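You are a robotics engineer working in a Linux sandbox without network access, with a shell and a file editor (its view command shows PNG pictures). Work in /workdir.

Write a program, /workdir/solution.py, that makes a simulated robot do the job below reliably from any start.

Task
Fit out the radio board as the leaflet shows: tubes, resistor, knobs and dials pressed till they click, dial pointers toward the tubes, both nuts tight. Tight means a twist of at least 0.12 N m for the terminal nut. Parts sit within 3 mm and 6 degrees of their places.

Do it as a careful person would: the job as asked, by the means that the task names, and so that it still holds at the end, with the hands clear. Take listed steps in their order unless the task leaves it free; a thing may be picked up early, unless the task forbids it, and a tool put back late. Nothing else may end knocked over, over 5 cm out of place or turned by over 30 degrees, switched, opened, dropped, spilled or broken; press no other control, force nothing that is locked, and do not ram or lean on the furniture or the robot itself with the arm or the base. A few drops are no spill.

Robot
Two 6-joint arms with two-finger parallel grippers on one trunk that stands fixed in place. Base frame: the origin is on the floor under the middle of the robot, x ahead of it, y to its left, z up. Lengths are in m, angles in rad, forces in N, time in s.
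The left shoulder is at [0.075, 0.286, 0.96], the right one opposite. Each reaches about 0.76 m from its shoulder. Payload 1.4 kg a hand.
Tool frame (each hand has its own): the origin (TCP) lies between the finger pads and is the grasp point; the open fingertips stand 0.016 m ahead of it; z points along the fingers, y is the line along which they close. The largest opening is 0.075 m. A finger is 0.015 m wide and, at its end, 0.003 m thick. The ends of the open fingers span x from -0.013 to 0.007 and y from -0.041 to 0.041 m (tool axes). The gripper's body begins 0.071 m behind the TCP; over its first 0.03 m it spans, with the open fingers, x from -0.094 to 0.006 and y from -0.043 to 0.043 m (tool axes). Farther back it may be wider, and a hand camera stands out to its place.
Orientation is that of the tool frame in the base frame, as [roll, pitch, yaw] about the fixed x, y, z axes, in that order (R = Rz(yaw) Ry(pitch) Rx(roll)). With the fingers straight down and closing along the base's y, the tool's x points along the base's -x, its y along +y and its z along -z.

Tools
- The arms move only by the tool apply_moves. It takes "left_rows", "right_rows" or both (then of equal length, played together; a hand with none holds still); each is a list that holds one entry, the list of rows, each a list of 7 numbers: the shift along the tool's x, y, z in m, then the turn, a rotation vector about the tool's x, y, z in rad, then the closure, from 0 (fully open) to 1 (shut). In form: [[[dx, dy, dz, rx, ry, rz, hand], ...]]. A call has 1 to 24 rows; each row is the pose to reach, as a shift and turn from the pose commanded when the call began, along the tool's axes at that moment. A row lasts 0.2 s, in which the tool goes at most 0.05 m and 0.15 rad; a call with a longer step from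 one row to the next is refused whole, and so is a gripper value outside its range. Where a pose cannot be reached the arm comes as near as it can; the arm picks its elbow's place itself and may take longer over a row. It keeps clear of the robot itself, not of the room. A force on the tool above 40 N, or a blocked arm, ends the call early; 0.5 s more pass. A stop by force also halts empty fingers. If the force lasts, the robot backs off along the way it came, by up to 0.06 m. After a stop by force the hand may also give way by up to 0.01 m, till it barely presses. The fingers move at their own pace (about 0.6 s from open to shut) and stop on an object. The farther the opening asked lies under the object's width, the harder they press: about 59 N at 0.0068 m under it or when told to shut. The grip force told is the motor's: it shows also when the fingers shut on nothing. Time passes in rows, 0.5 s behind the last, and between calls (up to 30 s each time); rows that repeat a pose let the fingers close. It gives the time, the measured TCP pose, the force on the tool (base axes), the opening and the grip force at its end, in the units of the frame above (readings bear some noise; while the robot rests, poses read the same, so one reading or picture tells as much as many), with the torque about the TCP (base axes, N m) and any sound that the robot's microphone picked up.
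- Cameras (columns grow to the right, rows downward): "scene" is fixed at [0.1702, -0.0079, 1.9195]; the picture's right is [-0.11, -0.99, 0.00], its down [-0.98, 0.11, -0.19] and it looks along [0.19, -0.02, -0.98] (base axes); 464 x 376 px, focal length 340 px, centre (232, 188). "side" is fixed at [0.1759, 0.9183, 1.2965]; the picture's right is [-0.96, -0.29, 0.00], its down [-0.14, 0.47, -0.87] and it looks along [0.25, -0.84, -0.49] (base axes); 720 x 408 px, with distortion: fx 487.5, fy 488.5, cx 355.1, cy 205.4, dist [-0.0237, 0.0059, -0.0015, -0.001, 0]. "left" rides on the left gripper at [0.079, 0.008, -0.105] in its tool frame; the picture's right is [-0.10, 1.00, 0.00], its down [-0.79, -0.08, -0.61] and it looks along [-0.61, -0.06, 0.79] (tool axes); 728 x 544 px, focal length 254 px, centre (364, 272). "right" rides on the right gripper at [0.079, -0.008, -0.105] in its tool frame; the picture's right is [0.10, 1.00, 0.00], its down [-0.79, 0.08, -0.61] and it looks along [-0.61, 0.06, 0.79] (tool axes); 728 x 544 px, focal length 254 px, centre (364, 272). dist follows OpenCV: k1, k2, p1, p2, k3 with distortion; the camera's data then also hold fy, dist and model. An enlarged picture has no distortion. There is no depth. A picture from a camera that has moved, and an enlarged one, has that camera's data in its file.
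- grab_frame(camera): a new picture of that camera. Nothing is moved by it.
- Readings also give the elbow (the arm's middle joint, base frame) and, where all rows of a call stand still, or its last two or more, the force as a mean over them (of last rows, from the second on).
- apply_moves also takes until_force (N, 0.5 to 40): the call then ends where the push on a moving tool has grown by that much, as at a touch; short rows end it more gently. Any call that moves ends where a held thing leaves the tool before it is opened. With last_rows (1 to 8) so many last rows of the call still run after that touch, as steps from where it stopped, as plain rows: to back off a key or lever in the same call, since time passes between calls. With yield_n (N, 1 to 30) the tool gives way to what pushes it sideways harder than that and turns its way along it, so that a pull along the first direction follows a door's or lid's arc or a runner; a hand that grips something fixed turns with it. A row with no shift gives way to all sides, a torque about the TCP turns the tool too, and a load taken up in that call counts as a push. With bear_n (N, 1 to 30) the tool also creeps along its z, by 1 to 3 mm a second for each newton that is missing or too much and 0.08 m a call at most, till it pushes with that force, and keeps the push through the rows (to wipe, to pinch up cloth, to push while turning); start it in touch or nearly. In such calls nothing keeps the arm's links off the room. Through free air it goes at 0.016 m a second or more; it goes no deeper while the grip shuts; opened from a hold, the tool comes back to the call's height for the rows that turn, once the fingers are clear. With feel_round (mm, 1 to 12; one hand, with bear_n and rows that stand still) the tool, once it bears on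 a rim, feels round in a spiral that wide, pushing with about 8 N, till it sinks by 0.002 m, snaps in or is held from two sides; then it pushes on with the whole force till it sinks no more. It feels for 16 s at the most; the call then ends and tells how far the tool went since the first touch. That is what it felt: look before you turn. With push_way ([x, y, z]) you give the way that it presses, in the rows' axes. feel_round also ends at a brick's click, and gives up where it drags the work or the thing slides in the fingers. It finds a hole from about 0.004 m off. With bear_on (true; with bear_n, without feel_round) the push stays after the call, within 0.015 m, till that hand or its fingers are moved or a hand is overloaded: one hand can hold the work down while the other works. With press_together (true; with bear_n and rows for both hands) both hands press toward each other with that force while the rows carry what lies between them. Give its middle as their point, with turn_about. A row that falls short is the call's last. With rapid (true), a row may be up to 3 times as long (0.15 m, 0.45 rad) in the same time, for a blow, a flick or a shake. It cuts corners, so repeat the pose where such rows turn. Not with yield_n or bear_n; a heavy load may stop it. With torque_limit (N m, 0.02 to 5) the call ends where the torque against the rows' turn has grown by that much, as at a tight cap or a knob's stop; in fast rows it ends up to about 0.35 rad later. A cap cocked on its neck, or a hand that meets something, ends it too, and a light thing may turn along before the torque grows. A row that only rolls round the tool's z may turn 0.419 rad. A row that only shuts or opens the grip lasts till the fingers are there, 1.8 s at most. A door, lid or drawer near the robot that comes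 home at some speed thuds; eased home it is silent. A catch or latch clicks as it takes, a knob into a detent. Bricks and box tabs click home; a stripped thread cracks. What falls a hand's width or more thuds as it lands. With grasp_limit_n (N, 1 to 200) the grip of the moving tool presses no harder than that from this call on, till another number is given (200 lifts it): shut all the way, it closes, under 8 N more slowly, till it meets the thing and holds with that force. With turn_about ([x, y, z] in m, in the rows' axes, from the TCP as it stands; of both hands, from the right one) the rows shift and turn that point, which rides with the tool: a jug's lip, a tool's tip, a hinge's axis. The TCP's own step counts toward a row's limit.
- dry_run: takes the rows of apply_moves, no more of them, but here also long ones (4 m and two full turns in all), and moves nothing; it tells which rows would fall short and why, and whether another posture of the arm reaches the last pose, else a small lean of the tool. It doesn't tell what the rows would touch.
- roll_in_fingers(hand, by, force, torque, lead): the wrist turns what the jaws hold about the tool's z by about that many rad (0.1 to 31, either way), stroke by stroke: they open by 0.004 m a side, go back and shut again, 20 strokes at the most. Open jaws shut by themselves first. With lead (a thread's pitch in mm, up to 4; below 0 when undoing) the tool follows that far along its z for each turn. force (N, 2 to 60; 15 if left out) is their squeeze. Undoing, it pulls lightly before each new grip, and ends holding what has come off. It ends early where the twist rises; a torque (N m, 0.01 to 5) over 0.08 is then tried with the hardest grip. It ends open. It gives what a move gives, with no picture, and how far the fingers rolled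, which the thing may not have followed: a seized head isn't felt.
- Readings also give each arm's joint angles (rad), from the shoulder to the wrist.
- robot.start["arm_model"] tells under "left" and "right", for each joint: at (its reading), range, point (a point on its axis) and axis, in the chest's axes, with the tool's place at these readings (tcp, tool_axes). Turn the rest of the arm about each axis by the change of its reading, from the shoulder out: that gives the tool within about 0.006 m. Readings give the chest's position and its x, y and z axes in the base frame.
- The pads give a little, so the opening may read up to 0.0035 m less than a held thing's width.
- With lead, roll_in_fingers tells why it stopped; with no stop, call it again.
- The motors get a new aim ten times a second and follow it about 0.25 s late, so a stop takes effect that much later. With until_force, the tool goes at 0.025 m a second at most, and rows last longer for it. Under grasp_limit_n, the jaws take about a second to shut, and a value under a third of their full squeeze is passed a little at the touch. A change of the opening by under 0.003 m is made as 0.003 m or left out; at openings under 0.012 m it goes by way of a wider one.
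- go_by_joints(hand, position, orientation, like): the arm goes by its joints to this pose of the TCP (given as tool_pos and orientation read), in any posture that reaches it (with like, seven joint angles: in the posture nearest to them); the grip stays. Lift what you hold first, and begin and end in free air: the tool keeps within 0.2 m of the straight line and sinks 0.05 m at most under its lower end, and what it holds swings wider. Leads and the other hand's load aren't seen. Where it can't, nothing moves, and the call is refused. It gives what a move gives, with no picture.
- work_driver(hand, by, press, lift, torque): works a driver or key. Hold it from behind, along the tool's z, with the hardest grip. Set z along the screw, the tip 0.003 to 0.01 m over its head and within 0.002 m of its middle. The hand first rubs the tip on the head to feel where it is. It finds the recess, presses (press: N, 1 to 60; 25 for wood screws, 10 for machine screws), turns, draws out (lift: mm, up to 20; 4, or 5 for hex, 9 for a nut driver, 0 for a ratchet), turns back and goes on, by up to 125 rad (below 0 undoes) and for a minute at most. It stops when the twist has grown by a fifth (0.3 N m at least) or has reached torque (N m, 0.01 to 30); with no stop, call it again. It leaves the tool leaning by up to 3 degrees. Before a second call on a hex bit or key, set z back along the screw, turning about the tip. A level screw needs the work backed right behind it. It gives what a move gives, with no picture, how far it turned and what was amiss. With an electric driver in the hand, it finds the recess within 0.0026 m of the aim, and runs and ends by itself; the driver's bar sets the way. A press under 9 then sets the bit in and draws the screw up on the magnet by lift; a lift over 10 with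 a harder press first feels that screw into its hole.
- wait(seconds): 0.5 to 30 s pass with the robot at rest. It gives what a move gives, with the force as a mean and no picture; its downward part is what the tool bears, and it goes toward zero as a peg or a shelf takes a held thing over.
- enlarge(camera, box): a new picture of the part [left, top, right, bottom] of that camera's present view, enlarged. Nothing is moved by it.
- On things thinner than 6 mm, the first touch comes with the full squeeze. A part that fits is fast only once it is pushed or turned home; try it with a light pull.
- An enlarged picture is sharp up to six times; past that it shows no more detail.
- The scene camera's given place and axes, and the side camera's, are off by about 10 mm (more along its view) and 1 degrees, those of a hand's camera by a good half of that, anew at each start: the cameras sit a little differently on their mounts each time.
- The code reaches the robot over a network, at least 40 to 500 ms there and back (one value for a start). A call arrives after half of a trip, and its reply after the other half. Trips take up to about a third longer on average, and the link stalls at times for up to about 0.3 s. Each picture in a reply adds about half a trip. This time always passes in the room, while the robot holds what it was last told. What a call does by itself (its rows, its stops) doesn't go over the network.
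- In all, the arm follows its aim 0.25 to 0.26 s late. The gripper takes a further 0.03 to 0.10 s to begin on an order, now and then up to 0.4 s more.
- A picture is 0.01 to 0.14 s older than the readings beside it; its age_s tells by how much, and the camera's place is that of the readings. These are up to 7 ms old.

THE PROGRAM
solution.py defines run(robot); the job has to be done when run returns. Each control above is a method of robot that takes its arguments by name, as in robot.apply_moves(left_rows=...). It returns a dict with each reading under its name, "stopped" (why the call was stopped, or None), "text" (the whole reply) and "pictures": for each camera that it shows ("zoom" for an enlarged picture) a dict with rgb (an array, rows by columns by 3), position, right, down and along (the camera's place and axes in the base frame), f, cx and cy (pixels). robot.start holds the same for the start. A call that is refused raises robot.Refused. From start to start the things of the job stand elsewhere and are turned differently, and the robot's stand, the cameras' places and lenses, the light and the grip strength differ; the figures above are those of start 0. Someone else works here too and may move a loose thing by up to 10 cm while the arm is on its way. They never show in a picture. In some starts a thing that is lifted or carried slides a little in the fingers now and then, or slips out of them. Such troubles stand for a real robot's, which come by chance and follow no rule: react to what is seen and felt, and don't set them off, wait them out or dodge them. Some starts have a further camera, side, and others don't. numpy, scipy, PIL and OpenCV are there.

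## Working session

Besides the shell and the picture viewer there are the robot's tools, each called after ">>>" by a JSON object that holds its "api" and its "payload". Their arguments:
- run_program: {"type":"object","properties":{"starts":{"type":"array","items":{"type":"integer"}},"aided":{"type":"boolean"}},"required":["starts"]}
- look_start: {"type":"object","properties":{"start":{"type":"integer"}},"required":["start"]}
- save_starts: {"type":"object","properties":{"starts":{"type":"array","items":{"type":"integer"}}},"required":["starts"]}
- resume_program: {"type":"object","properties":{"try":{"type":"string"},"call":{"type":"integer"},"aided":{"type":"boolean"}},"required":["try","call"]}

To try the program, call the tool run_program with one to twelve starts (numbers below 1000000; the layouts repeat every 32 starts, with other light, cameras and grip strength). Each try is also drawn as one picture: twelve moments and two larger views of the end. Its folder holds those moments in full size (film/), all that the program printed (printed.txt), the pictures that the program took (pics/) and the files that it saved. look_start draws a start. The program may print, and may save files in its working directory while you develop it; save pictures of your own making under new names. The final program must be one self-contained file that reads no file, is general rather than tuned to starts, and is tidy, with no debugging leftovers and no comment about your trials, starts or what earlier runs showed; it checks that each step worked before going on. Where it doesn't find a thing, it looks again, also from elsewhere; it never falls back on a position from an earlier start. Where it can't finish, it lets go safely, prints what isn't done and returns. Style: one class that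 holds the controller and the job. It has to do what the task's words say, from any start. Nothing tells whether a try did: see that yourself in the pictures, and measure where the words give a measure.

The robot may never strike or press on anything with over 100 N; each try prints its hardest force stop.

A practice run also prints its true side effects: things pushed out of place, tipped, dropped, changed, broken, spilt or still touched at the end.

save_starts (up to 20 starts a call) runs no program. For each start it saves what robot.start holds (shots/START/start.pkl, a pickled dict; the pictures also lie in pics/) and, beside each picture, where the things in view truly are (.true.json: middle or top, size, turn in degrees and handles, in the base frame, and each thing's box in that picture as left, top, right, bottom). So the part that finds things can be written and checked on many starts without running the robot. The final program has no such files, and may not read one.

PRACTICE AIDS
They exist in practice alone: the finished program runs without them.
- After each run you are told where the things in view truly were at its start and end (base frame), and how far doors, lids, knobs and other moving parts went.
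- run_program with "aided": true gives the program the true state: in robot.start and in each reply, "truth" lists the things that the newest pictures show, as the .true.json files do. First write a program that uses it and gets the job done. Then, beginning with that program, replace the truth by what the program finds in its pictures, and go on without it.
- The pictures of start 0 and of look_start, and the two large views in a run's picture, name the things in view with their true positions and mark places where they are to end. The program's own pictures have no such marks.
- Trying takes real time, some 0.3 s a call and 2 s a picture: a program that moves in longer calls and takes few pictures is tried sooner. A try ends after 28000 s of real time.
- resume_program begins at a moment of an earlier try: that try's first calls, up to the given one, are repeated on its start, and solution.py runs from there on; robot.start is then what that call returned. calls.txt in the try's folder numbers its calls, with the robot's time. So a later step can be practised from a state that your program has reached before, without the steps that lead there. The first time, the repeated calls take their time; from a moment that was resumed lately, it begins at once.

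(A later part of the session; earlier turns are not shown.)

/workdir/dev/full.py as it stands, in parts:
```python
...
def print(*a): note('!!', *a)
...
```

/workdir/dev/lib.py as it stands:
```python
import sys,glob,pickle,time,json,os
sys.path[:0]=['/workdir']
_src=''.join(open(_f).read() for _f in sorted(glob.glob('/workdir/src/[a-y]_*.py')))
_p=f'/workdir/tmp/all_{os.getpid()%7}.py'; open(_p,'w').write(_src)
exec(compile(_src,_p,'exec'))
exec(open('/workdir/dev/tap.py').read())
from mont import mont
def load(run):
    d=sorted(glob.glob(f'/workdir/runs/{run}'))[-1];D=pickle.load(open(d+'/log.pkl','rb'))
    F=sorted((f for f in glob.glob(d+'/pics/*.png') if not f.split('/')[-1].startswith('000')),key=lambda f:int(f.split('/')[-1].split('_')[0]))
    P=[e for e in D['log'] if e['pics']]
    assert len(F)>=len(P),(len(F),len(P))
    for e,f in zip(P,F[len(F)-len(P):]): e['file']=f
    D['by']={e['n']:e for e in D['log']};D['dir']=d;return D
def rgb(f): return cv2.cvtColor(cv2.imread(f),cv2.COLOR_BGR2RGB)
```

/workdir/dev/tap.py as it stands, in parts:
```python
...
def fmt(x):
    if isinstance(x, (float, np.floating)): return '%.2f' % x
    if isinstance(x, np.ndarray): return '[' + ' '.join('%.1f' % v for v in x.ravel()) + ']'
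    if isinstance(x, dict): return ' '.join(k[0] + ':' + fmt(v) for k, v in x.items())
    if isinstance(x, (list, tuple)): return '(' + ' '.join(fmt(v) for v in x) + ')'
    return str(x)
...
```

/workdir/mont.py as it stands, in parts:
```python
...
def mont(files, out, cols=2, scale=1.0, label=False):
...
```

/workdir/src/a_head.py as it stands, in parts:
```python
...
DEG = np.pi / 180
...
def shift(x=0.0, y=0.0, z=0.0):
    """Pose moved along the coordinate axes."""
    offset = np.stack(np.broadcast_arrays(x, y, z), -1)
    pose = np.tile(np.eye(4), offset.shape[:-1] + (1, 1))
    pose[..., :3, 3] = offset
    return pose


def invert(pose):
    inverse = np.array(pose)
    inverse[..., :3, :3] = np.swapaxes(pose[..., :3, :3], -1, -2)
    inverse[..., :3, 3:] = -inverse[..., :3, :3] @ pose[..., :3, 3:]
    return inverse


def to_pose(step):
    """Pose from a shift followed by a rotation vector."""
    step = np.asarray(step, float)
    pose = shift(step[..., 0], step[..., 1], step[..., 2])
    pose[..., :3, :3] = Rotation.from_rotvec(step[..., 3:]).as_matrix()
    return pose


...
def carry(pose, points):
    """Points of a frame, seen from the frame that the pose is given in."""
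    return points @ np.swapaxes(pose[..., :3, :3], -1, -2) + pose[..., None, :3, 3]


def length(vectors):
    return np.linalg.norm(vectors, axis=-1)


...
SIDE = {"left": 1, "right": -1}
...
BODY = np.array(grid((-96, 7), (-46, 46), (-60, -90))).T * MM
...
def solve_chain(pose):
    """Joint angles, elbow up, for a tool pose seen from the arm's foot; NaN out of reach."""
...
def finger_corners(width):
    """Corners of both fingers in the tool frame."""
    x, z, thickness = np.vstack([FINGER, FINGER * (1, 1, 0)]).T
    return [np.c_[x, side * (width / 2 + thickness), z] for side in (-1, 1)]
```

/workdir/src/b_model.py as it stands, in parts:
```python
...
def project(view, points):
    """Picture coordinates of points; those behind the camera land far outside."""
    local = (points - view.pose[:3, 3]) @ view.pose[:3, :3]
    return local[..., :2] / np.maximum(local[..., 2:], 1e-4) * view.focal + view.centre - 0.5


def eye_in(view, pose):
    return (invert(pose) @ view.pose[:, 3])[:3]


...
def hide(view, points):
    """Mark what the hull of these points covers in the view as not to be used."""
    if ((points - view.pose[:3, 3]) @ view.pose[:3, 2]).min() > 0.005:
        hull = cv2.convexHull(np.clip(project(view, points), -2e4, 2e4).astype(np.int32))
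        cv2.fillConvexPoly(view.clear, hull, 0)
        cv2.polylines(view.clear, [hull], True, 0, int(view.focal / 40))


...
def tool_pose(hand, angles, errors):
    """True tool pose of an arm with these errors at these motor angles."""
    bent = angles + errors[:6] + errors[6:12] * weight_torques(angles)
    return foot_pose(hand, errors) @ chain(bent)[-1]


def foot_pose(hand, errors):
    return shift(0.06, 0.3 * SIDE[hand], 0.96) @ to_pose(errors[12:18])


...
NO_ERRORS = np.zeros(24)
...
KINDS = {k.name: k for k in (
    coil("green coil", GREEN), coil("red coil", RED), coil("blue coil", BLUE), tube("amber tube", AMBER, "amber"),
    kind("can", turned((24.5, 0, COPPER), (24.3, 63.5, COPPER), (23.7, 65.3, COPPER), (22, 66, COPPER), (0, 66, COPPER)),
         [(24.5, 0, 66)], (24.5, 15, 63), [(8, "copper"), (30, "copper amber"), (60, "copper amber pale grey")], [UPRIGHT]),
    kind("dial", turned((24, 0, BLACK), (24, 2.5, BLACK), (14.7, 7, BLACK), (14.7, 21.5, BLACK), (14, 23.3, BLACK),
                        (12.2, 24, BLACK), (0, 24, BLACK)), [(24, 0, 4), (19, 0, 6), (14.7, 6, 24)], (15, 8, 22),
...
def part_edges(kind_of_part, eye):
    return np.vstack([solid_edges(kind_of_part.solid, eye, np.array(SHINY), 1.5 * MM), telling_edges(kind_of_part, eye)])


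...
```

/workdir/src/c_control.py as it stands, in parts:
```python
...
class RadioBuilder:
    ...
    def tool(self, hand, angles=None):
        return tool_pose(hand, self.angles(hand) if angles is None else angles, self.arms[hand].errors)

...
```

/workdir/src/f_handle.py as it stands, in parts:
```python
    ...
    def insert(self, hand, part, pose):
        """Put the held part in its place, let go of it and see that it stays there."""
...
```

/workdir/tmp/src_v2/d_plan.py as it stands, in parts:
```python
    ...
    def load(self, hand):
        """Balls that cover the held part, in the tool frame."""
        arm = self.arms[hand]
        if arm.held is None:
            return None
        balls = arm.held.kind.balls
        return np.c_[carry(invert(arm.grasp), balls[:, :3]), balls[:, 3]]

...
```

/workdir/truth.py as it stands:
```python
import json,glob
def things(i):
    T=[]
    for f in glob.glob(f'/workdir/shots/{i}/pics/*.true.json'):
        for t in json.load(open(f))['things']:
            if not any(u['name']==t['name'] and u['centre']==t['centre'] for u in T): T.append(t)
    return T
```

```bash
cd /workdir; for s in 7 9; do echo START $s; grep -v "sight\|found\| see \|  board\|examine\|plan\|destin" runs/025_start$s/notes.txt | head -64 | cut -c1-100; done
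```

```text
START 7
68 == 0 silvered tube t 120.00 cpu 44.70
71 grasp left lean 28 to -82 cam -21 tilt -18
79 gripped 37.10 [-0.6 -0.0 0.3]
81   held [1.4 -0.1 -0.8 0.7 2.0 -0.0] (0.56 0.60) 0
81 insert lean 64 to -76 cam 64 tilt 0
86   held [-0.7 -0.0 0.9 -1.0 -3.6 -0.0] (0.55 0.62) 0
86  align [-2.0 -5.6 -4.2] [1.6 3.3 -0.0]
88   held [-0.4 0.1 0.0 0.0 0.3 -0.0] (0.59 0.59) 0
88  align [-0.7 1.1 1.2] [0.1 -0.5 0.0]
90   held [0.2 -0.1 0.0 -0.1 -0.2 -0.0] (0.59 0.60) 0
90  align [-0.1 1.4 0.6] [-0.4 0.3 0.0]
92   held [-0.0 -0.0 -0.0 0.0 0.0 -0.0] (0.62 0.61) 0
92  align [-0.3 0.3 0.3] [0.0 0.0 -0.0]
95   held [-0.9 0.2 0.0 0.2 0.7 -0.0] (0.59 0.59) 0
95  probe [-0.7 1.5 14.3] (-1.00 0.10 5.90) (None None)
98   held [0.6 -0.1 -0.0 -0.1 -0.5 -0.0] (0.59 0.60) 0
98  align [-0.8 1.1 1.0] [0.1 -0.3 0.0]
100   held [0.1 0.1 -0.0 0.1 -0.1 0.0] (0.61 0.61) 0
100  align [0.8 0.1 -0.5] [-0.1 0.4 0.0]
103   held [2.4 -1.0 0.1 -0.7 -0.6 -0.0] (0.56 0.56) 0
103  probe [3.6 0.1 7.2] (-0.10 -1.80 1.80) (None None)
107  press 25 True 0.00 (1.50 -1.10 19.20)
111 seated [0.8 -0.8 0.6 -0.9 0.8 0.0] 0.53
111 == 1 silvered tube t 206.50 cpu 48.20
113 detour (2.00 left) 0.00
113 grasp left lean 6 to -69 cam 2 tilt -5
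123 gripped 36.40 [1.1 0.5 -0.2]
125   held [0.3 -0.4 -0.3 -0.5 -0.0 -0.0] (0.57 0.58) 0
127   held [0.1 0.1 -0.0 0.3 -0.0 0.0] (0.51 0.52) 0
135 grasp left lean 45 to -65 cam 45 tilt -2
145 gripped 37.10 [1.0 0.2 -0.1]
147   held [-0.2 -0.2 -1.3 0.1 -0.3 0.0] (0.76 0.69) 0
147 insert lean 41 to 40 cam -41 tilt 0
152   held [0.3 0.1 0.1 0.1 -0.2 0.0] (0.65 0.30) 0
152  align [0.2 -4.5 -4.1] [-0.7 -0.1 -0.0]
154   held [-0.3 0.1 -0.5 0.0 0.2 -0.0] (0.61 0.34) 0
154  align [0.7 -0.4 2.0] [0.3 -0.0 0.0]
157   held [0.2 0.1 0.2 0.1 -0.1 0.0] (0.65 0.29) 0
157  probe [2.4 1.2 3.1] (1.60 -1.80 2.10) (None None)
159  press 15 True 0.00 (0.40 -2.20 10.90)
163 seated [1.2 0.5 -2.5 0.8 -1.1 0.0] 0.59
163 == 2 silvered tube t 270.30 cpu 53.04
165 grasp left lean 23 to 139 cam -23 tilt 5
173 gripped 36.70 [0.1 1.4 -1.0]
175   held [0.0 0.2 -0.9 0.4 -0.8 0.0] (0.61 0.61) 0
175 insert lean 63 to 3 cam 63 tilt 0
180   held [-0.4 0.0 0.3 0.0 1.0 -0.0] (0.66 0.67) 0
180  align [0.2 -4.7 -3.4] [-0.2 -1.4 -0.0]
182   held [-0.3 0.1 -0.1 0.0 0.3 -0.0] (0.67 0.68) 0
182  align [-0.1 -0.6 -0.7] [-0.2 -0.2 -0.0]
185   held [0.8 -0.2 0.0 -0.1 -0.5 -0.0] (0.59 0.53) 0
185  probe [-0.2 0.5 6.9] (-0.60 3.50 2.70) (None None)
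189 !! silvered tube: stopped in row 3 (left hand): the arm was blocked; the commanded pose is now t
193   held [2.3 -0.3 2.8 0.0 -0.6 0.0] (0.27 0.24) 0
225 detour (inf left) 0.01
225 !! silvered tube: no grasp reaches it
283 grasp left lean 50 to -67 cam 50 tilt 0
291 gripped 34.30 [-1.2 0.2 0.6]
293   held [1.5 -0.5 0.7 1.0 0.1 -0.0] (0.29 0.29) 0
293 insert lean 50 to 21 cam 50 tilt 0
294 !! silvered tube: stopped in row 8 (left hand): the held thing left the tool; the commanded pose
316 grasp right lean 27 to 73 cam -20 tilt 18
322 !! silvered tube: the way leads out of reach
329 grasp left lean 44 to -83 cam 44 tilt 4
START 9
68 shut in amber tube
71 detour (2.71 left) 0.04
81 gripped 36.50 [1.0 -0.6 -0.1]
83   held [-0.9 -0.2 -0.8 0.1 -0.3 0.0] (0.80 0.80) 0
85   held [-0.0 -0.0 -0.0 -0.1 0.1 0.0] (0.77 0.62) 0
89 == 0 silvered tube t 178.10 cpu 29.44
91 grasp left lean 26 to -43 cam -12 tilt -22
100 gripped 36.50 [0.5 -0.5 0.9]
102   held [0.6 -0.5 -0.2 -0.2 -0.7 -0.0] (0.72 0.72) 0
102 insert lean 73 to -37 cam 73 tilt 0
107   held [-0.8 0.3 -0.2 0.2 0.7 -0.0] (0.72 0.72) 0
107  align [-2.0 -3.8 -5.3] [-0.3 -1.5 -0.0]
109   held [0.2 -0.1 0.0 -0.0 -0.1 -0.0] (0.72 0.72) 0
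109  align [1.1 0.2 0.6] [0.2 0.1 -0.0]
111   held [0.3 -0.1 0.1 -0.1 -0.2 -0.0] (0.73 0.73) 0
111  align [0.3 -0.5 0.6] [0.3 -0.0 0.0]
114   held [-0.9 0.4 -0.1 0.2 0.6 -0.0] (0.63 0.63) 0
114  probe [-1.3 -1.2 8.0] (2.10 0.00 3.10) (None None)
117   held [0.8 -0.4 0.1 -0.2 -0.5 -0.0] (0.72 0.72) 0
117  align [-1.0 -1.1 -0.4] [0.1 0.1 -0.0]
119   held [0.2 -0.0 0.0 -0.1 -0.1 -0.0] (0.72 0.72) 0
119  align [-0.4 -0.3 0.3] [0.1 -0.1 0.0]
122   held [-0.9 0.4 -0.2 0.3 0.6 -0.0] (0.63 0.63) 0
122  probe [-1.2 -1.3 6.8] (3.60 -2.30 2.50) (None None)
125 !! silvered tube: stopped in row 3 (left hand): the arm was blocked; the commanded pose is now t
128 !! silvered tube: stopped in row 16 (left hand): the held thing left the tool; the commanded pos
142 grasp left lean 32 to 15 cam 32 tilt 0
152 gripped 33.50 [-0.1 1.0 -0.2]
154   held [-7.8 -4.3 11.4 -1.8 5.8 0.1] (0.33 0.40) 0
154 insert lean 32 to -14 cam 32 tilt 0
158   held [3.3 -0.3 1.0 -0.5 -0.5 -0.0] (0.39 0.35) 0
158 !! silvered tube: the board does not show where it was
161   held [14.7 6.4 -7.4 4.7 -16.0 0.7] (0.26 0.33) 0
175 detour (1.78 left) 0.00
175 grasp left lean 21 to -12 cam 19 tilt -10
183 gripped 36.40 [-1.1 1.0 -0.1]
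185   held [-0.3 0.7 0.5 0.6 -0.1 0.0] (0.72 0.72) 0
187   held [-0.1 0.1 -0.1 0.0 -0.2 0.0] (0.73 0.73) 0
193 grasp left lean 21 to 173 cam -20 tilt 5
203 gripped 36.70 [-0.3 -1.7 -0.2]
205   held [-0.5 -2.2 0.4 -1.5 -0.2 -0.0] (0.65 0.59) 0
205 insert lean 66 to -74 cam 66 tilt 0
210   held [-0.2 0.1 0.1 0.0 0.1 -0.0] (0.69 0.68) 0
210 !! silvered tube: the board does not show where it was
213   held [-0.2 0.1 -0.1 0.1 0.4 -0.0] (0.63 0.62) 0
219 grasp left lean 33 to -8 cam 33 tilt 0
227 gripped 35.80 [-0.4 1.0 -0.7]
229   held [0.6 0.5 -0.2 -0.1 1.3 0.0] (0.64 0.65) 0
229 insert lean 33 to -22 cam 33 tilt 0
233   held [0.0 -0.0 -0.1 0.1 0.0 -0.0] (0.75 0.76) 0
233 !! silvered tube: the board does not show where it was
236   held [-0.4 0.1 0.6 0.6 -0.9 0.0] (0.72 0.74) 0
241 == 1 silvered tube t 430.20 cpu 50.90
243 detour (inf left) 0.00
243 !! silvered tube: no grasp reaches it
245 detour (inf left) 0.00
245 !! silvered tube: no grasp reaches it
247 detour (inf left) 0.00
247 !! silvered tube: no grasp reaches it
249 detour (2.83 left) 0.00
249 grasp left lean 31 to -28 cam 14 tilt -28
259 gripped 36.30 [-0.8 1.1 0.3]
261   held [0.2 -1.3 0.1 -1.2 -0.3 -0.0] (0.71 0.71) 0
263   held [-0.0 -0.1 0.3 0.0 -0.0 0.0] (0.70 0.70) 0
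```

```bash
cd /workdir; cat > dev/lib2.py <<'E'
import glob
exec(''.join(open(f).read() for f in sorted(glob.glob('/workdir/src/[a-y]_*.py')))); exec(open('/workdir/dev/tap.py').read())
def qof(r,h):
    q,m=r[h+'_joint angles'],-SIDE[h]; return np.array([m*q[0],q[1],q[3],q[4],m*(q[5]-np.pi/2),m*q[6]])
def told(r,h):
    T=shift(*r[h+'_tool_pos']); T[:3,:3]=Rotation.from_euler('xyz',r[h+'_orientation']).as_matrix(); return T
def commands(D):
    cmd={}
    for e in D['log']:
        r,kw=e['reply'],e['kw']
        if e['name']=='go_by_joints':
            T=shift(*kw['position']); T[:3,:3]=Rotation.from_euler('xyz',kw['orientation']).as_matrix(); cmd[kw['hand']]=T
        if e['name']=='apply_moves':
            h='left' if 'left_rows' in kw else 'right'
            rows=cmd[h]@to_pose(np.array(kw[h+'_rows'][0])[:,:6]); cmd[h]=rows[-1]
            yield e,h,rows
def loadlog(n): return pickle.load(open(f'/workdir/runs/{n}/log.pkl','rb'))
E
cat > tmp/a1.py <<'E'
exec(open('dev/lib2.py').read())
for n in ['025_start0','025_start6','025_start7','025_start9']:
    D=loadlog(n); prev=None
    for e,h,rows in commands(D):
        r=e['reply']; T=told(r,h); d=(rows[-1]-T)[:3,3]
        dq=(solve_chain(invert(foot_pose(h,NO_ERRORS))@rows[-1])-qof(r,h))/DEG
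        if length(d)>0.075 or r['stopped'] and 'block' in r['stopped']: print(n[-1],e['n'],h[0],len(rows),'dt %.1f'%(r['time_s']-prev),fmt(d*1e3),'%.0f'%(length(d)*1e3),fmt(dq),r[h+'_wrist_force'],r.get('heard') or '',(r['stopped'] or '')[:50][-20:])
        prev=r['time_s']
E
python tmp/a1.py | head -70
```

```text
0 101 l 3 dt 1.6 [-20.1 19.0 -80.5] 85 [-0.3 4.9 2.1 -2.9 -13.7 0.3] [-1.8, 1.0, 15.1]  
0 102 l 3 dt 1.5 [-28.4 28.8 -103.8] 111 [-0.2 6.4 2.5 -3.1 -18.6 0.6] [4.5, 1.0, 19.6]  
0 103 l 3 dt 1.6 [-38.2 39.3 -125.4] 137 [-0.2 7.4 3.6 -4.1 -23.4 0.7] [1.0, 1.7, 23.6]  
0 104 l 3 dt 1.6 [-49.9 43.6 -135.1] 151 [-0.9 8.4 3.8 -3.4 -26.3 0.9] [-0.5, 2.8, 27.5]  
0 157 l 3 dt 1.5 [-29.3 10.1 -85.0] 90 [0.0 5.0 2.6 -1.2 13.1 -0.3] [-4.9, 7.2, 16.1]  
0 158 l 3 dt 1.6 [-42.5 14.5 -109.8] 119 [0.1 6.7 3.0 -0.9 17.8 -0.7] [-0.5, -0.8, 18.7] snap 
6 119 r 3 dt 1.3 [-23.3 -39.7 -92.6] 103 [-0.0 5.7 3.6 4.2 9.7 -0.1] [-3.0, -2.5, 15.5] snap 
6 152 l 3 dt 1.2 [-50.3 21.7 -64.9] 85 [-0.1 4.9 3.2 5.8 7.8 0.1] [-2.3, 2.7, 15.0] snap 
6 217 l 3 dt 1.3 [-34.2 14.4 -80.6] 89 [0.0 4.9 3.0 0.1 12.5 0.6] [-2.0, 2.4, 15.5] snap 
6 271 l 3 dt 1.7 [-44.0 51.5 -88.3] 111 [0.1 4.6 2.9 10.8 -0.8 0.4] [0.6, -0.5, 0.2]  the arm was blocked;
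6 323 l 3 dt 1.2 [-39.2 43.5 -70.3] 92 [-0.0 4.4 2.7 7.8 0.0 0.1] [3.8, -5.8, 10.0]  
6 324 l 3 dt 1.7 [-62.1 71.4 -100.3] 138 [0.1 6.6 4.2 12.4 -0.1 0.4] [0.9, -2.1, 0.1] snap the arm was blocked;
6 473 l 8 dt 2.9 [-58.4 65.9 -44.6] 99 [5.7 3.8 1.1 -5.2 -19.3 2.4] [10.9, -22.1, 14.4]  
6 475 l 1 dt 2.2 [-58.5 66.0 -44.6] 99 [5.7 3.8 1.1 -5.2 -19.2 2.4] [11.3, -19.0, 15.0]  
7 106 l 3 dt 1.2 [-45.8 25.0 -64.7] 83 [0.1 4.4 2.9 7.7 -7.9 0.0] [0.2, -0.9, 13.2]  
7 107 l 3 dt 1.2 [-62.7 34.4 -79.9] 107 [0.1 5.6 3.6 10.5 -10.5 0.5] [1.5, -1.1, 19.2] snap 
7 187 l 3 dt 1.4 [-32.9 29.1 -60.9] 75 [-0.0 3.6 2.4 7.0 3.2 0.2] [-2.2, 3.6, 9.3]  
7 188 l 3 dt 1.2 [-52.4 46.5 -86.1] 111 [0.1 5.2 3.6 10.8 5.0 0.0] [1.6, -3.1, 14.2]  
7 189 l 3 dt 1.7 [-75.6 67.7 -115.4] 154 [0.3 7.2 5.0 15.3 7.8 -0.3] [1.3, 2.0, 0.3] snap the arm was blocked;
7 238 l 9 dt 7.3 [-5.9 -82.5 -1.9] 83 [-4.4 0.7 -0.6 -8.3 10.0 -1.1] [-3.3, 13.5, 1.6]  
7 294 l 20 dt 3.0 [-85.3 -118.5 16.8] 147 [-25.4 1.0 -0.4 7.9 -44.7 -69.3] [-0.3, 0.5, -0.1]  the held thing left 
7 315 l 18 dt 4.8 [8.5 -78.0 -6.5] 79 [-4.0 0.8 0.9 -11.9 8.3 -1.4] [-3.5, 13.0, 5.8]  
7 325 r 9 dt 2.4 [22.9 73.3 18.7] 79 [3.3 -0.3 3.7 -19.4 -4.4 -0.8] [-26.9, -22.2, 11.7]  
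9 124 l 3 dt 1.4 [-51.4 18.6 -73.9] 92 [-0.2 4.0 1.9 11.2 -0.8 -0.1] [-2.9, 0.8, 14.1]  
9 125 l 3 dt 1.8 [-86.5 33.6 -108.1] 143 [-0.1 5.5 3.1 18.7 -1.6 0.2] [0.3, -1.9, 0.7] snap the arm was blocked;
9 128 l 24 dt 5.4 [-57.3 128.5 1.6] 141 [22.1 -2.2 -5.1 30.1 -0.0 -38.8] [0.1, 1.1, 0.6]   the held thing left
```

```bash
cd /workdir; cat dev/sv.py | head -40; cat dev/refine.py | head -20; cat dev/p5.py; ls runs/025_start6/pics | sed -n 30,36p; cat mont.py
```

```text
exec(open('/workdir/dev/lib.py').read())
from truth import things
def survey(i):
    D=load(f'01[23]_start{i}'); V=[]
    for r in D['views']:
        e=D['by'][r['n']]; p=list(e['pics'].values())[0]; h=r['hand']; er=D['arms'][h].errors
        T=tool_pose(h,r['angles'],er); im=rgb(e['file'])
        v=SimpleNamespace(smoothed={},hand=h,angles=r['angles'],tag=r['tag'],pose=T@camera_mount(h,er),focal=p['f'],centre=np.array([p['cx'],p['cy']]),image=np.sqrt(im.astype(np.float32)/255+.01),clear=np.zeros(im.shape[:2],np.uint8),rgb=im,file=e['file'])
        v.clear[3:-3,3:-3]=255
        for c in finger_corners(0)+[BODY]: hide(v,carry(T,c))
        V.append(v)
    x,y,yaw=D['board'][-1]
    return D,V,shift(x,y,TABLE+BOARD_TOP)@turn(Z,yaw)
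def ray(v,u): return v.pose[:3,3], unit(v.pose[:3,:3]@np.r_[(np.array(u)+.5-v.centre)/v.focal,1])
def tri(*rs):
    A=sum(np.eye(3)-np.outer(d,d) for o,d in rs); return np.linalg.solve(A,sum((np.eye(3)-np.outer(d,d))@o for o,d in rs))
def hit(v,u,z=TABLE):
    o,d=ray(v,u); return o+d*(z-o[2])/d[2]
def rawview(f,h):
    c=json.load(open(f.replace('.png','.json'))); im=rgb(f)
    given=np.eye(4);given[:3,:3]=Rotation.from_matrix(np.array([c['right'],c['down'],c['along']]).T).as_matrix();given[:3,3]=c['position']
    v=SimpleNamespace(smoothed={},image=np.sqrt(im.astype(np.float32)/255+.01),rgb=im,focal=c['f'],centre=np.array([c['cx'],c['cy']]),pose=given,clear=np.zeros(im.shape[:2],np.uint8))
    v.clear[3:-3,3:-3]=255
    for P in finger_corners(0)+[BODY]: hide(v,carry(given@invert(MOUNT[h]),P))
    return v
def draw(v,E,pose,im=None,col=(0,255,0),r=6):
    if im is None: im=v.rgb.copy()
    for u in project(v,carry(pose,E[:,:3])): cv2.circle(im,tuple((u*8).clip(-1e5,1e5).astype(int).tolist()),r,col,-1,cv2.LINE_AA,3)
    return im
def eye(v,pose): return (invert(pose)@v.pose[:,3])[:3]
def logview(D,r):
    if isinstance(r,int): r=[v for v in D['views'] if v['n']==r][0]
    e=D['by'][r['n']]; p=list(e['pics'].values())[0]; im=rgb(e['file']); T=tool_pose(r['hand'],r['angles'],r['errors'])
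    v=SimpleNamespace(smoothed={},hand=r['hand'],angles=r['angles'],tag=r['tag'],n=r['n'],tool=T,grasp=r.get('grasp'),pose=r['pose'].copy(),focal=p['f'],centre=np.array([p['cx'],p['cy']]),image=np.sqrt(im.astype(np.float32)/255+.01),clear=np.zeros(im.shape[:2],np.uint8),rgb=im,file=e['file'])
    v.clear[3:-3,3:-3]=255
    for c in finger_corners(r['width'])+[BODY]: hide(v,carry(T,c))
    return v
def rectify(v,pose,rmax,z0,z1,ppm=None,gamma=.6,side=None):
    e=eye(v,pose); s=unit(np.r_[-e[1],e[0],0]) if side is None else np.array(side,float); ppm=ppm or 520/max(2*rmax,z1-z0)
    r,z=np.meshgrid(np.arange(-rmax,rmax,1/ppm),np.arange(z1,z0,-1/ppm))
exec(open('/workdir/dev/sv.py').read())
import copy
def found_points(v,E,pose,reach):
    mid=project(v,carry(pose,E[:,:3])); ok=sample(v.clear,mid[None])[0]==255
    F=find_edges(v,E,pose,reach*MM); k=(F[:,10:]*np.exp(-.5*(F[:,7:10]/reach/MM*1.5)**2)).argmax(1); i=np.arange(len(F))
    return E[ok],np.c_[F[:,:6],F[i,7+k],F[i,10+k]]
def bundle(solid,items,reaches=(1.5,1,.7,.5,.4,.3),backdrop=SHINY,fixed=(),sig=1.,pose_sig=(5,5,5,5,5,.01)):
    """items: list of [views, pose]; refines nodes and poses jointly"""
    solid=copy.deepcopy(solid); N0=solid.nodes.copy(); n=N0.size; poses=[p for _,p in items]
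    for reach in reaches:
        N=solid.nodes; A=[];b=[];w=[]
        for j,(views,_) in enumerate(items):
          for v in views:
            E,F=found_points(v,solid_edges(solid,eye(v,poses[j]),np.array(backdrop),.7*MM),poses[j],reach)
            for e,f in zip(E,F):
                rz=np.array([np.hypot(*e[:2]),e[2]]); d=N[1:]-N[:-1]; t=np.clip(((rz-N[:-1])*d).sum(1)/((d*d).sum(1)+1e-15),0,1); k=length(N[:-1]+t[:,None]*d-rz).argmin()
                g=np.array([f[:2]@unit(e[:2]),f[2]]); row=np.zeros(N.shape); row[k]=g*(1-t[k]); row[k+1]=g*t[k]
                pr=np.zeros(6*len(items)); pr[6*j:6*j+6]=f[:6]
                A.append(np.r_[row.ravel(),pr]); b.append(f[6]); w.append(f[7])
        A,b,w=map(np.array,(A,b,w)); x=np.zeros(A.shape[1])
exec(open('dev/sv.py').read())
IDS=list(range(15))+[16,19]
NAME={'silvered amplifier tube':'silvered tube','amber detector tube':'amber tube','copper shield can':'can','tuning dial':'dial','rheostat knob':'knob','terminal nut':'nut'}
WANT={k:sum(p.kind.name==k for p in PLACES) for k in KINDS}
def mid(K,T): return middle_of(K,T)
class Dummy:
    start={h+'_joint angles':[0,0,0,1.5,1,1.57,0] for h in SIDE}; Refused=KeyError
def offline(i):
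    D,V,B=survey(i); V=[v for v in V if v.tag=='survey']; b=RadioBuilder(Dummy()); b.board_history=[D['board'][-1]]
    for h in SIDE: b.arms[h].errors=D['arms'][h].errors; b.arms[h].target=PARKED
    f=f'tmp/furn{i}.pkl'
    if not os.path.exists(f): pickle.dump(spot_furniture(V,B),open(f,'wb'))
    b.walls,b.racks,b.table=pickle.load(open(f,'rb')); b.doubt=0.15 * np.clip(length(MAP - b.board[:3, 3]) / 0.1 - 5.2, 0, 1.5)
    return b,V
040_zoom.png
042_zoom.json
042_zoom.png
046_zoom.json
046_zoom.png
049_zoom.json
049_zoom.png
import sys
from PIL import Image, ImageDraw
def mont(files, out, cols=2, scale=1.0, label=False):
    ims=[Image.open(f).convert('RGB') if isinstance(f,str) else Image.fromarray(f) for f in files]
    ims=[i.resize((int(i.width*scale),int(i.height*scale)),Image.LANCZOS) for i in ims]
    w=max(i.width for i in ims);h=max(i.height for i in ims)
    rows=(len(ims)+cols-1)//cols
    M=Image.new('RGB',(w*cols,h*rows))
    for k,i in enumerate(ims):
        if label and isinstance(files[k],str): ImageDraw.Draw(i).text((2,2),files[k].split('/')[-1],fill=(0,255,0))
        M.paste(i,((k%cols)*w,(k//cols)*h))
    M.save(out)
if __name__=='__main__':
    mont(sys.argv[4:],sys.argv[1],int(sys.argv[2]),float(sys.argv[3]),True)
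```

```bash
cd /workdir; cat >> dev/lib2.py <<'E'
import json,sys
from PIL import Image
sys.path.insert(0,'/workdir')
from mont import mont
def runview(D,run,n,mask=False):
    r=[v for v in D['views'] if v['n']==n][0]; e=[e for e in D['log'] if e['n']==n][0]; p=list(e['pics'].values())[0]
    im=np.array(Image.open(f'/workdir/runs/{run}/pics/{n:03d}_zoom.png').convert('RGB')); T=tool_pose(r['hand'],r['angles'],r['errors'])
    v=SimpleNamespace(smoothed={},hand=r['hand'],angles=r['angles'],n=n,tool=T,grasp=r.get('grasp'),width=r['width'],pose=r['pose'].copy(),focal=p['f'],centre=np.array([p['cx'],p['cy']]),image=np.sqrt(im.astype(np.float32)/255+.01),clear=np.zeros(im.shape[:2],np.uint8),rgb=im,rec=r)
    v.clear[3:-3,3:-3]=255
    if mask:
        for c in finger_corners(r['width'])+[BODY]: hide(v,carry(T,c))
    return v
def draw(v,E,pose,im=None,col=(0,255,0),r=6):
    if im is None: im=v.rgb.copy()
    for u in project(v,carry(pose,E[:,:3])): cv2.circle(im,tuple((u*8).clip(-1e5,1e5).astype(int).tolist()),r,col,-1,cv2.LINE_AA,3)
    return im
def bright(im,g=.6): return (255*(im/255.)**g).astype(np.uint8)
def nextgrasp(D,n): return [v for v in D['views'] if v['n']>n][0]['grasp']
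E
cat > tmp/a2.py <<'E'
exec(open('dev/lib2.py').read())
ims=[]
for run,ns in (('025_start0',(98,105,109,162)),('025_start6',(197,269))):
    D=loadlog(run)
    for n in ns:
        v=runview(D,run,n); K=KINDS['silvered tube']; T=v.tool@invert(nextgrasp(D,n)); im=bright(v.rgb)
        ims.append(draw(v,part_edges(K,eye_in(v,T)),T,im) if n not in(109,162) else im)
mont(ims,'tmp/m.png',3,.75)
E
ls runs/025_start0/pics | sed -n 80,90p; python tmp/a2.py
```

```text
114_zoom.png
116_zoom.json
116_zoom.png
118_zoom.json
118_zoom.png
120_zoom.json
120_zoom.png
124_zoom.json
124_zoom.png
131_zoom.json
131_zoom.pngTraceback (most recent call last):
  File "/workdir/tmp/a2.py", line 6, in <module>
    v=runview(D,run,n); K=KINDS['silvered tube']; T=v.tool@invert(nextgrasp(D,n)); im=bright(v.rgb)
  File "<string>", line 24, in runview
    fp = builtins.open(filename, "rb")
FileNotFoundError: [Errno 2] No such file or directory: '/workdir/runs/025_start0/pics/105_zoom.png'
```

View /workdir/tmp/m.png

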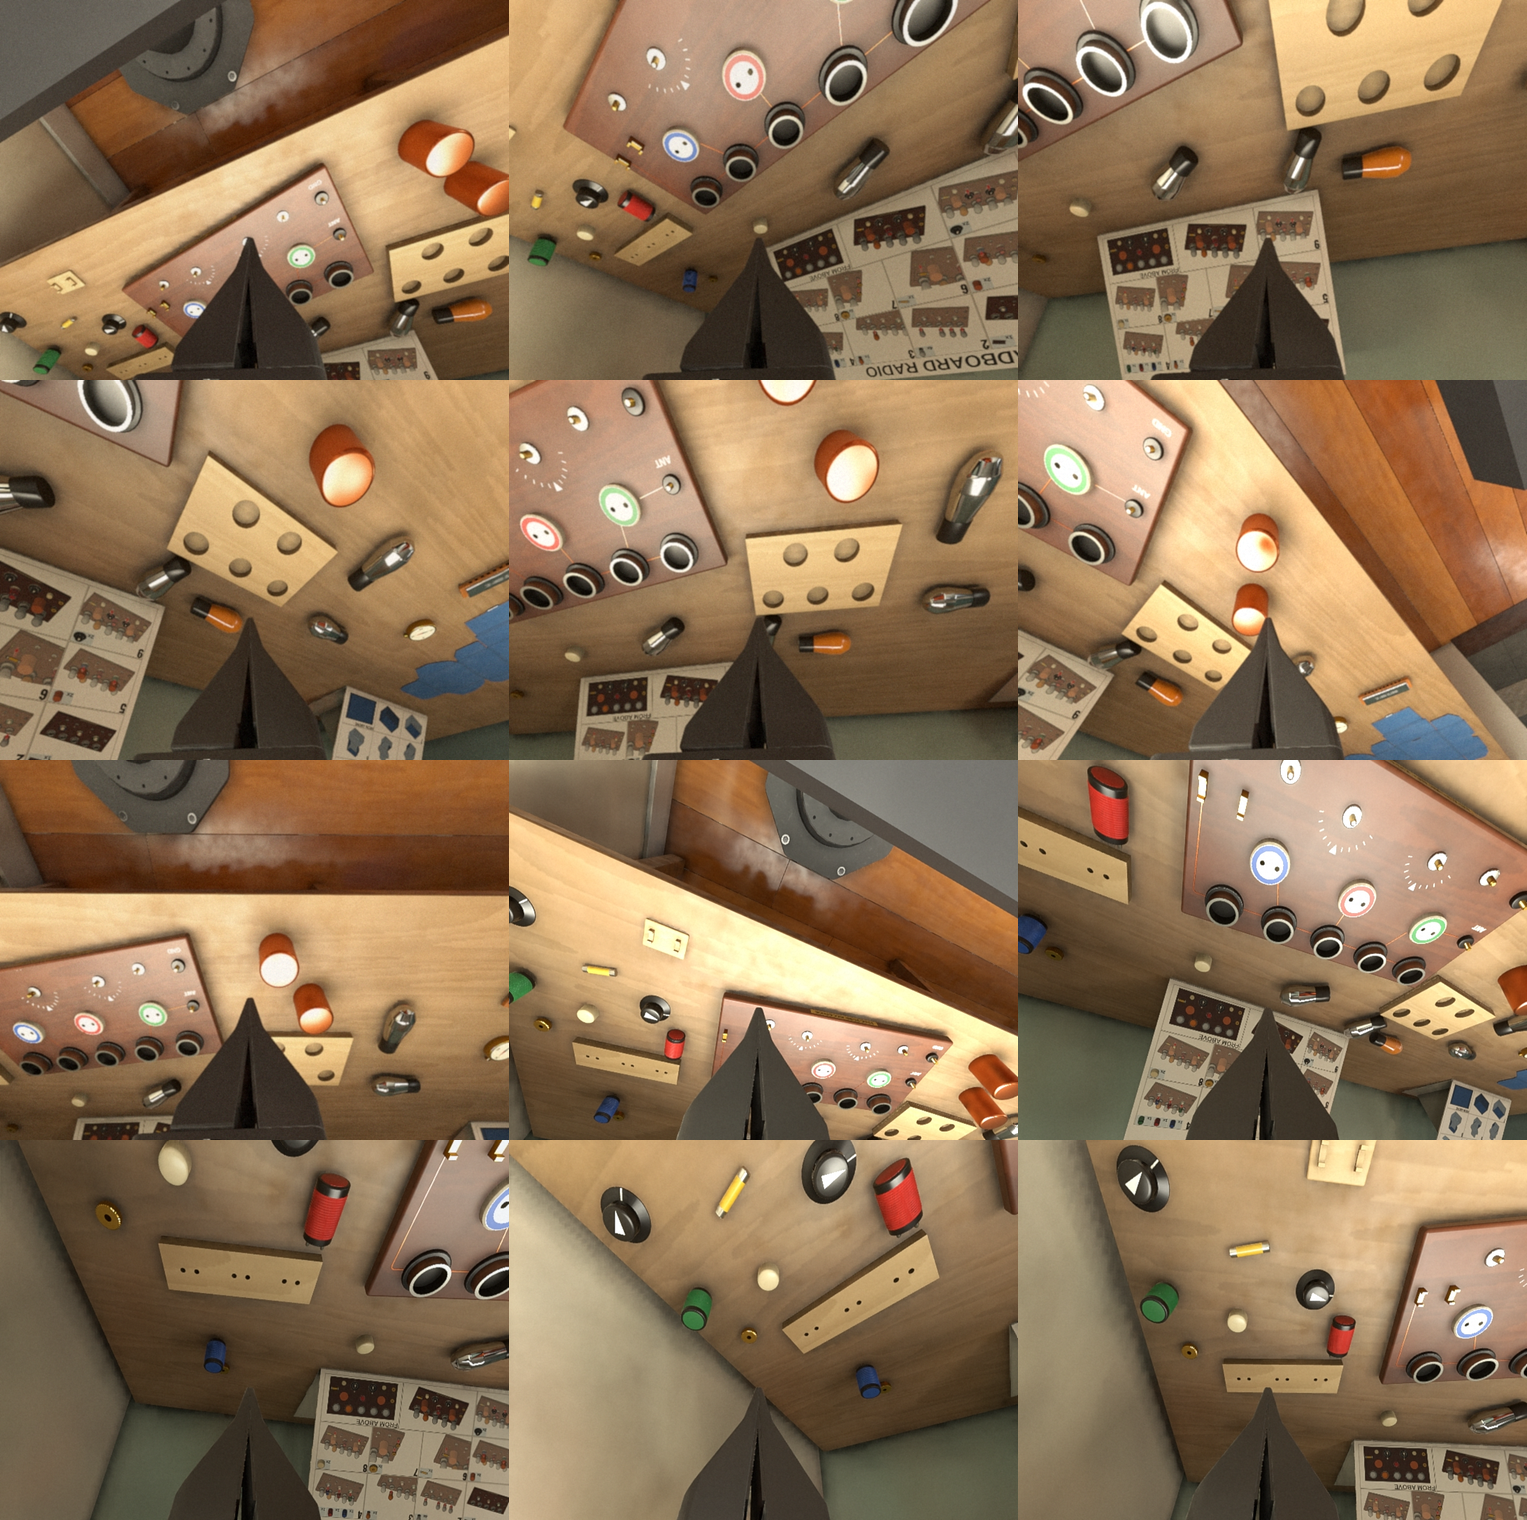

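```bash
cd /workdir; grep -n "def load" -A14 dev/lib.py; sed -n 100,108p runs/025_start0/calls.txt | cut -c1-150
```

```text
8:def load(run):
9-    d=sorted(glob.glob(f'/workdir/runs/{run}'))[-1];D=pickle.load(open(d+'/log.pkl','rb'))
10-    F=sorted((f for f in glob.glob(d+'/pics/*.png') if not f.split('/')[-1].startswith('000')),key=lambda f:int(f.split('/')[-1].split('_')[0]))
11-    P=[e for e in D['log'] if e['pics']]
12-    assert len(F)>=len(P),(len(F),len(P))
13-    for e,f in zip(P,F[len(F)-len(P):]): e['file']=f
14-    D['by']={e['n']:e for e in D['log']};D['dir']=d;return D
15-def rgb(f): return cv2.cvtColor(cv2.imread(f),cv2.COLOR_BGR2RGB)
100 236.8 s apply_moves
101 238.4 s apply_moves
102 239.9 s apply_moves
103 241.5 s apply_moves
104 243.1 s apply_moves
105 243.5 s enlarge
106 246.1 s apply_moves
107 247.5 s apply_moves
108 249.6 s apply_moves
```

```bash
cd /workdir; cat >> dev/lib2.py <<'E'
def loadlog(run):
    d=f'/workdir/runs/{run}';D=pickle.load(open(d+'/log.pkl','rb'))
    F=sorted((f for f in glob.glob(d+'/pics/*.png') if not f.split('/')[-1].startswith('000')),key=lambda f:int(f.split('/')[-1].split('_')[0]))
    P=[e for e in D['log'] if e['pics']]
    for e,f in zip(P,F[len(F)-len(P):]): e['file']=f
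    D['by']={e['n']:e for e in D['log']}; D['notes']=open(d+'/notes.txt').read().split('\n'); return D
E
sed -i "s#Image.open(f'/workdir/runs/{run}/pics/{n:03d}_zoom.png')#Image.open(e['file'])#" dev/lib2.py; python tmp/a2.py
```

```text
(no output)
```

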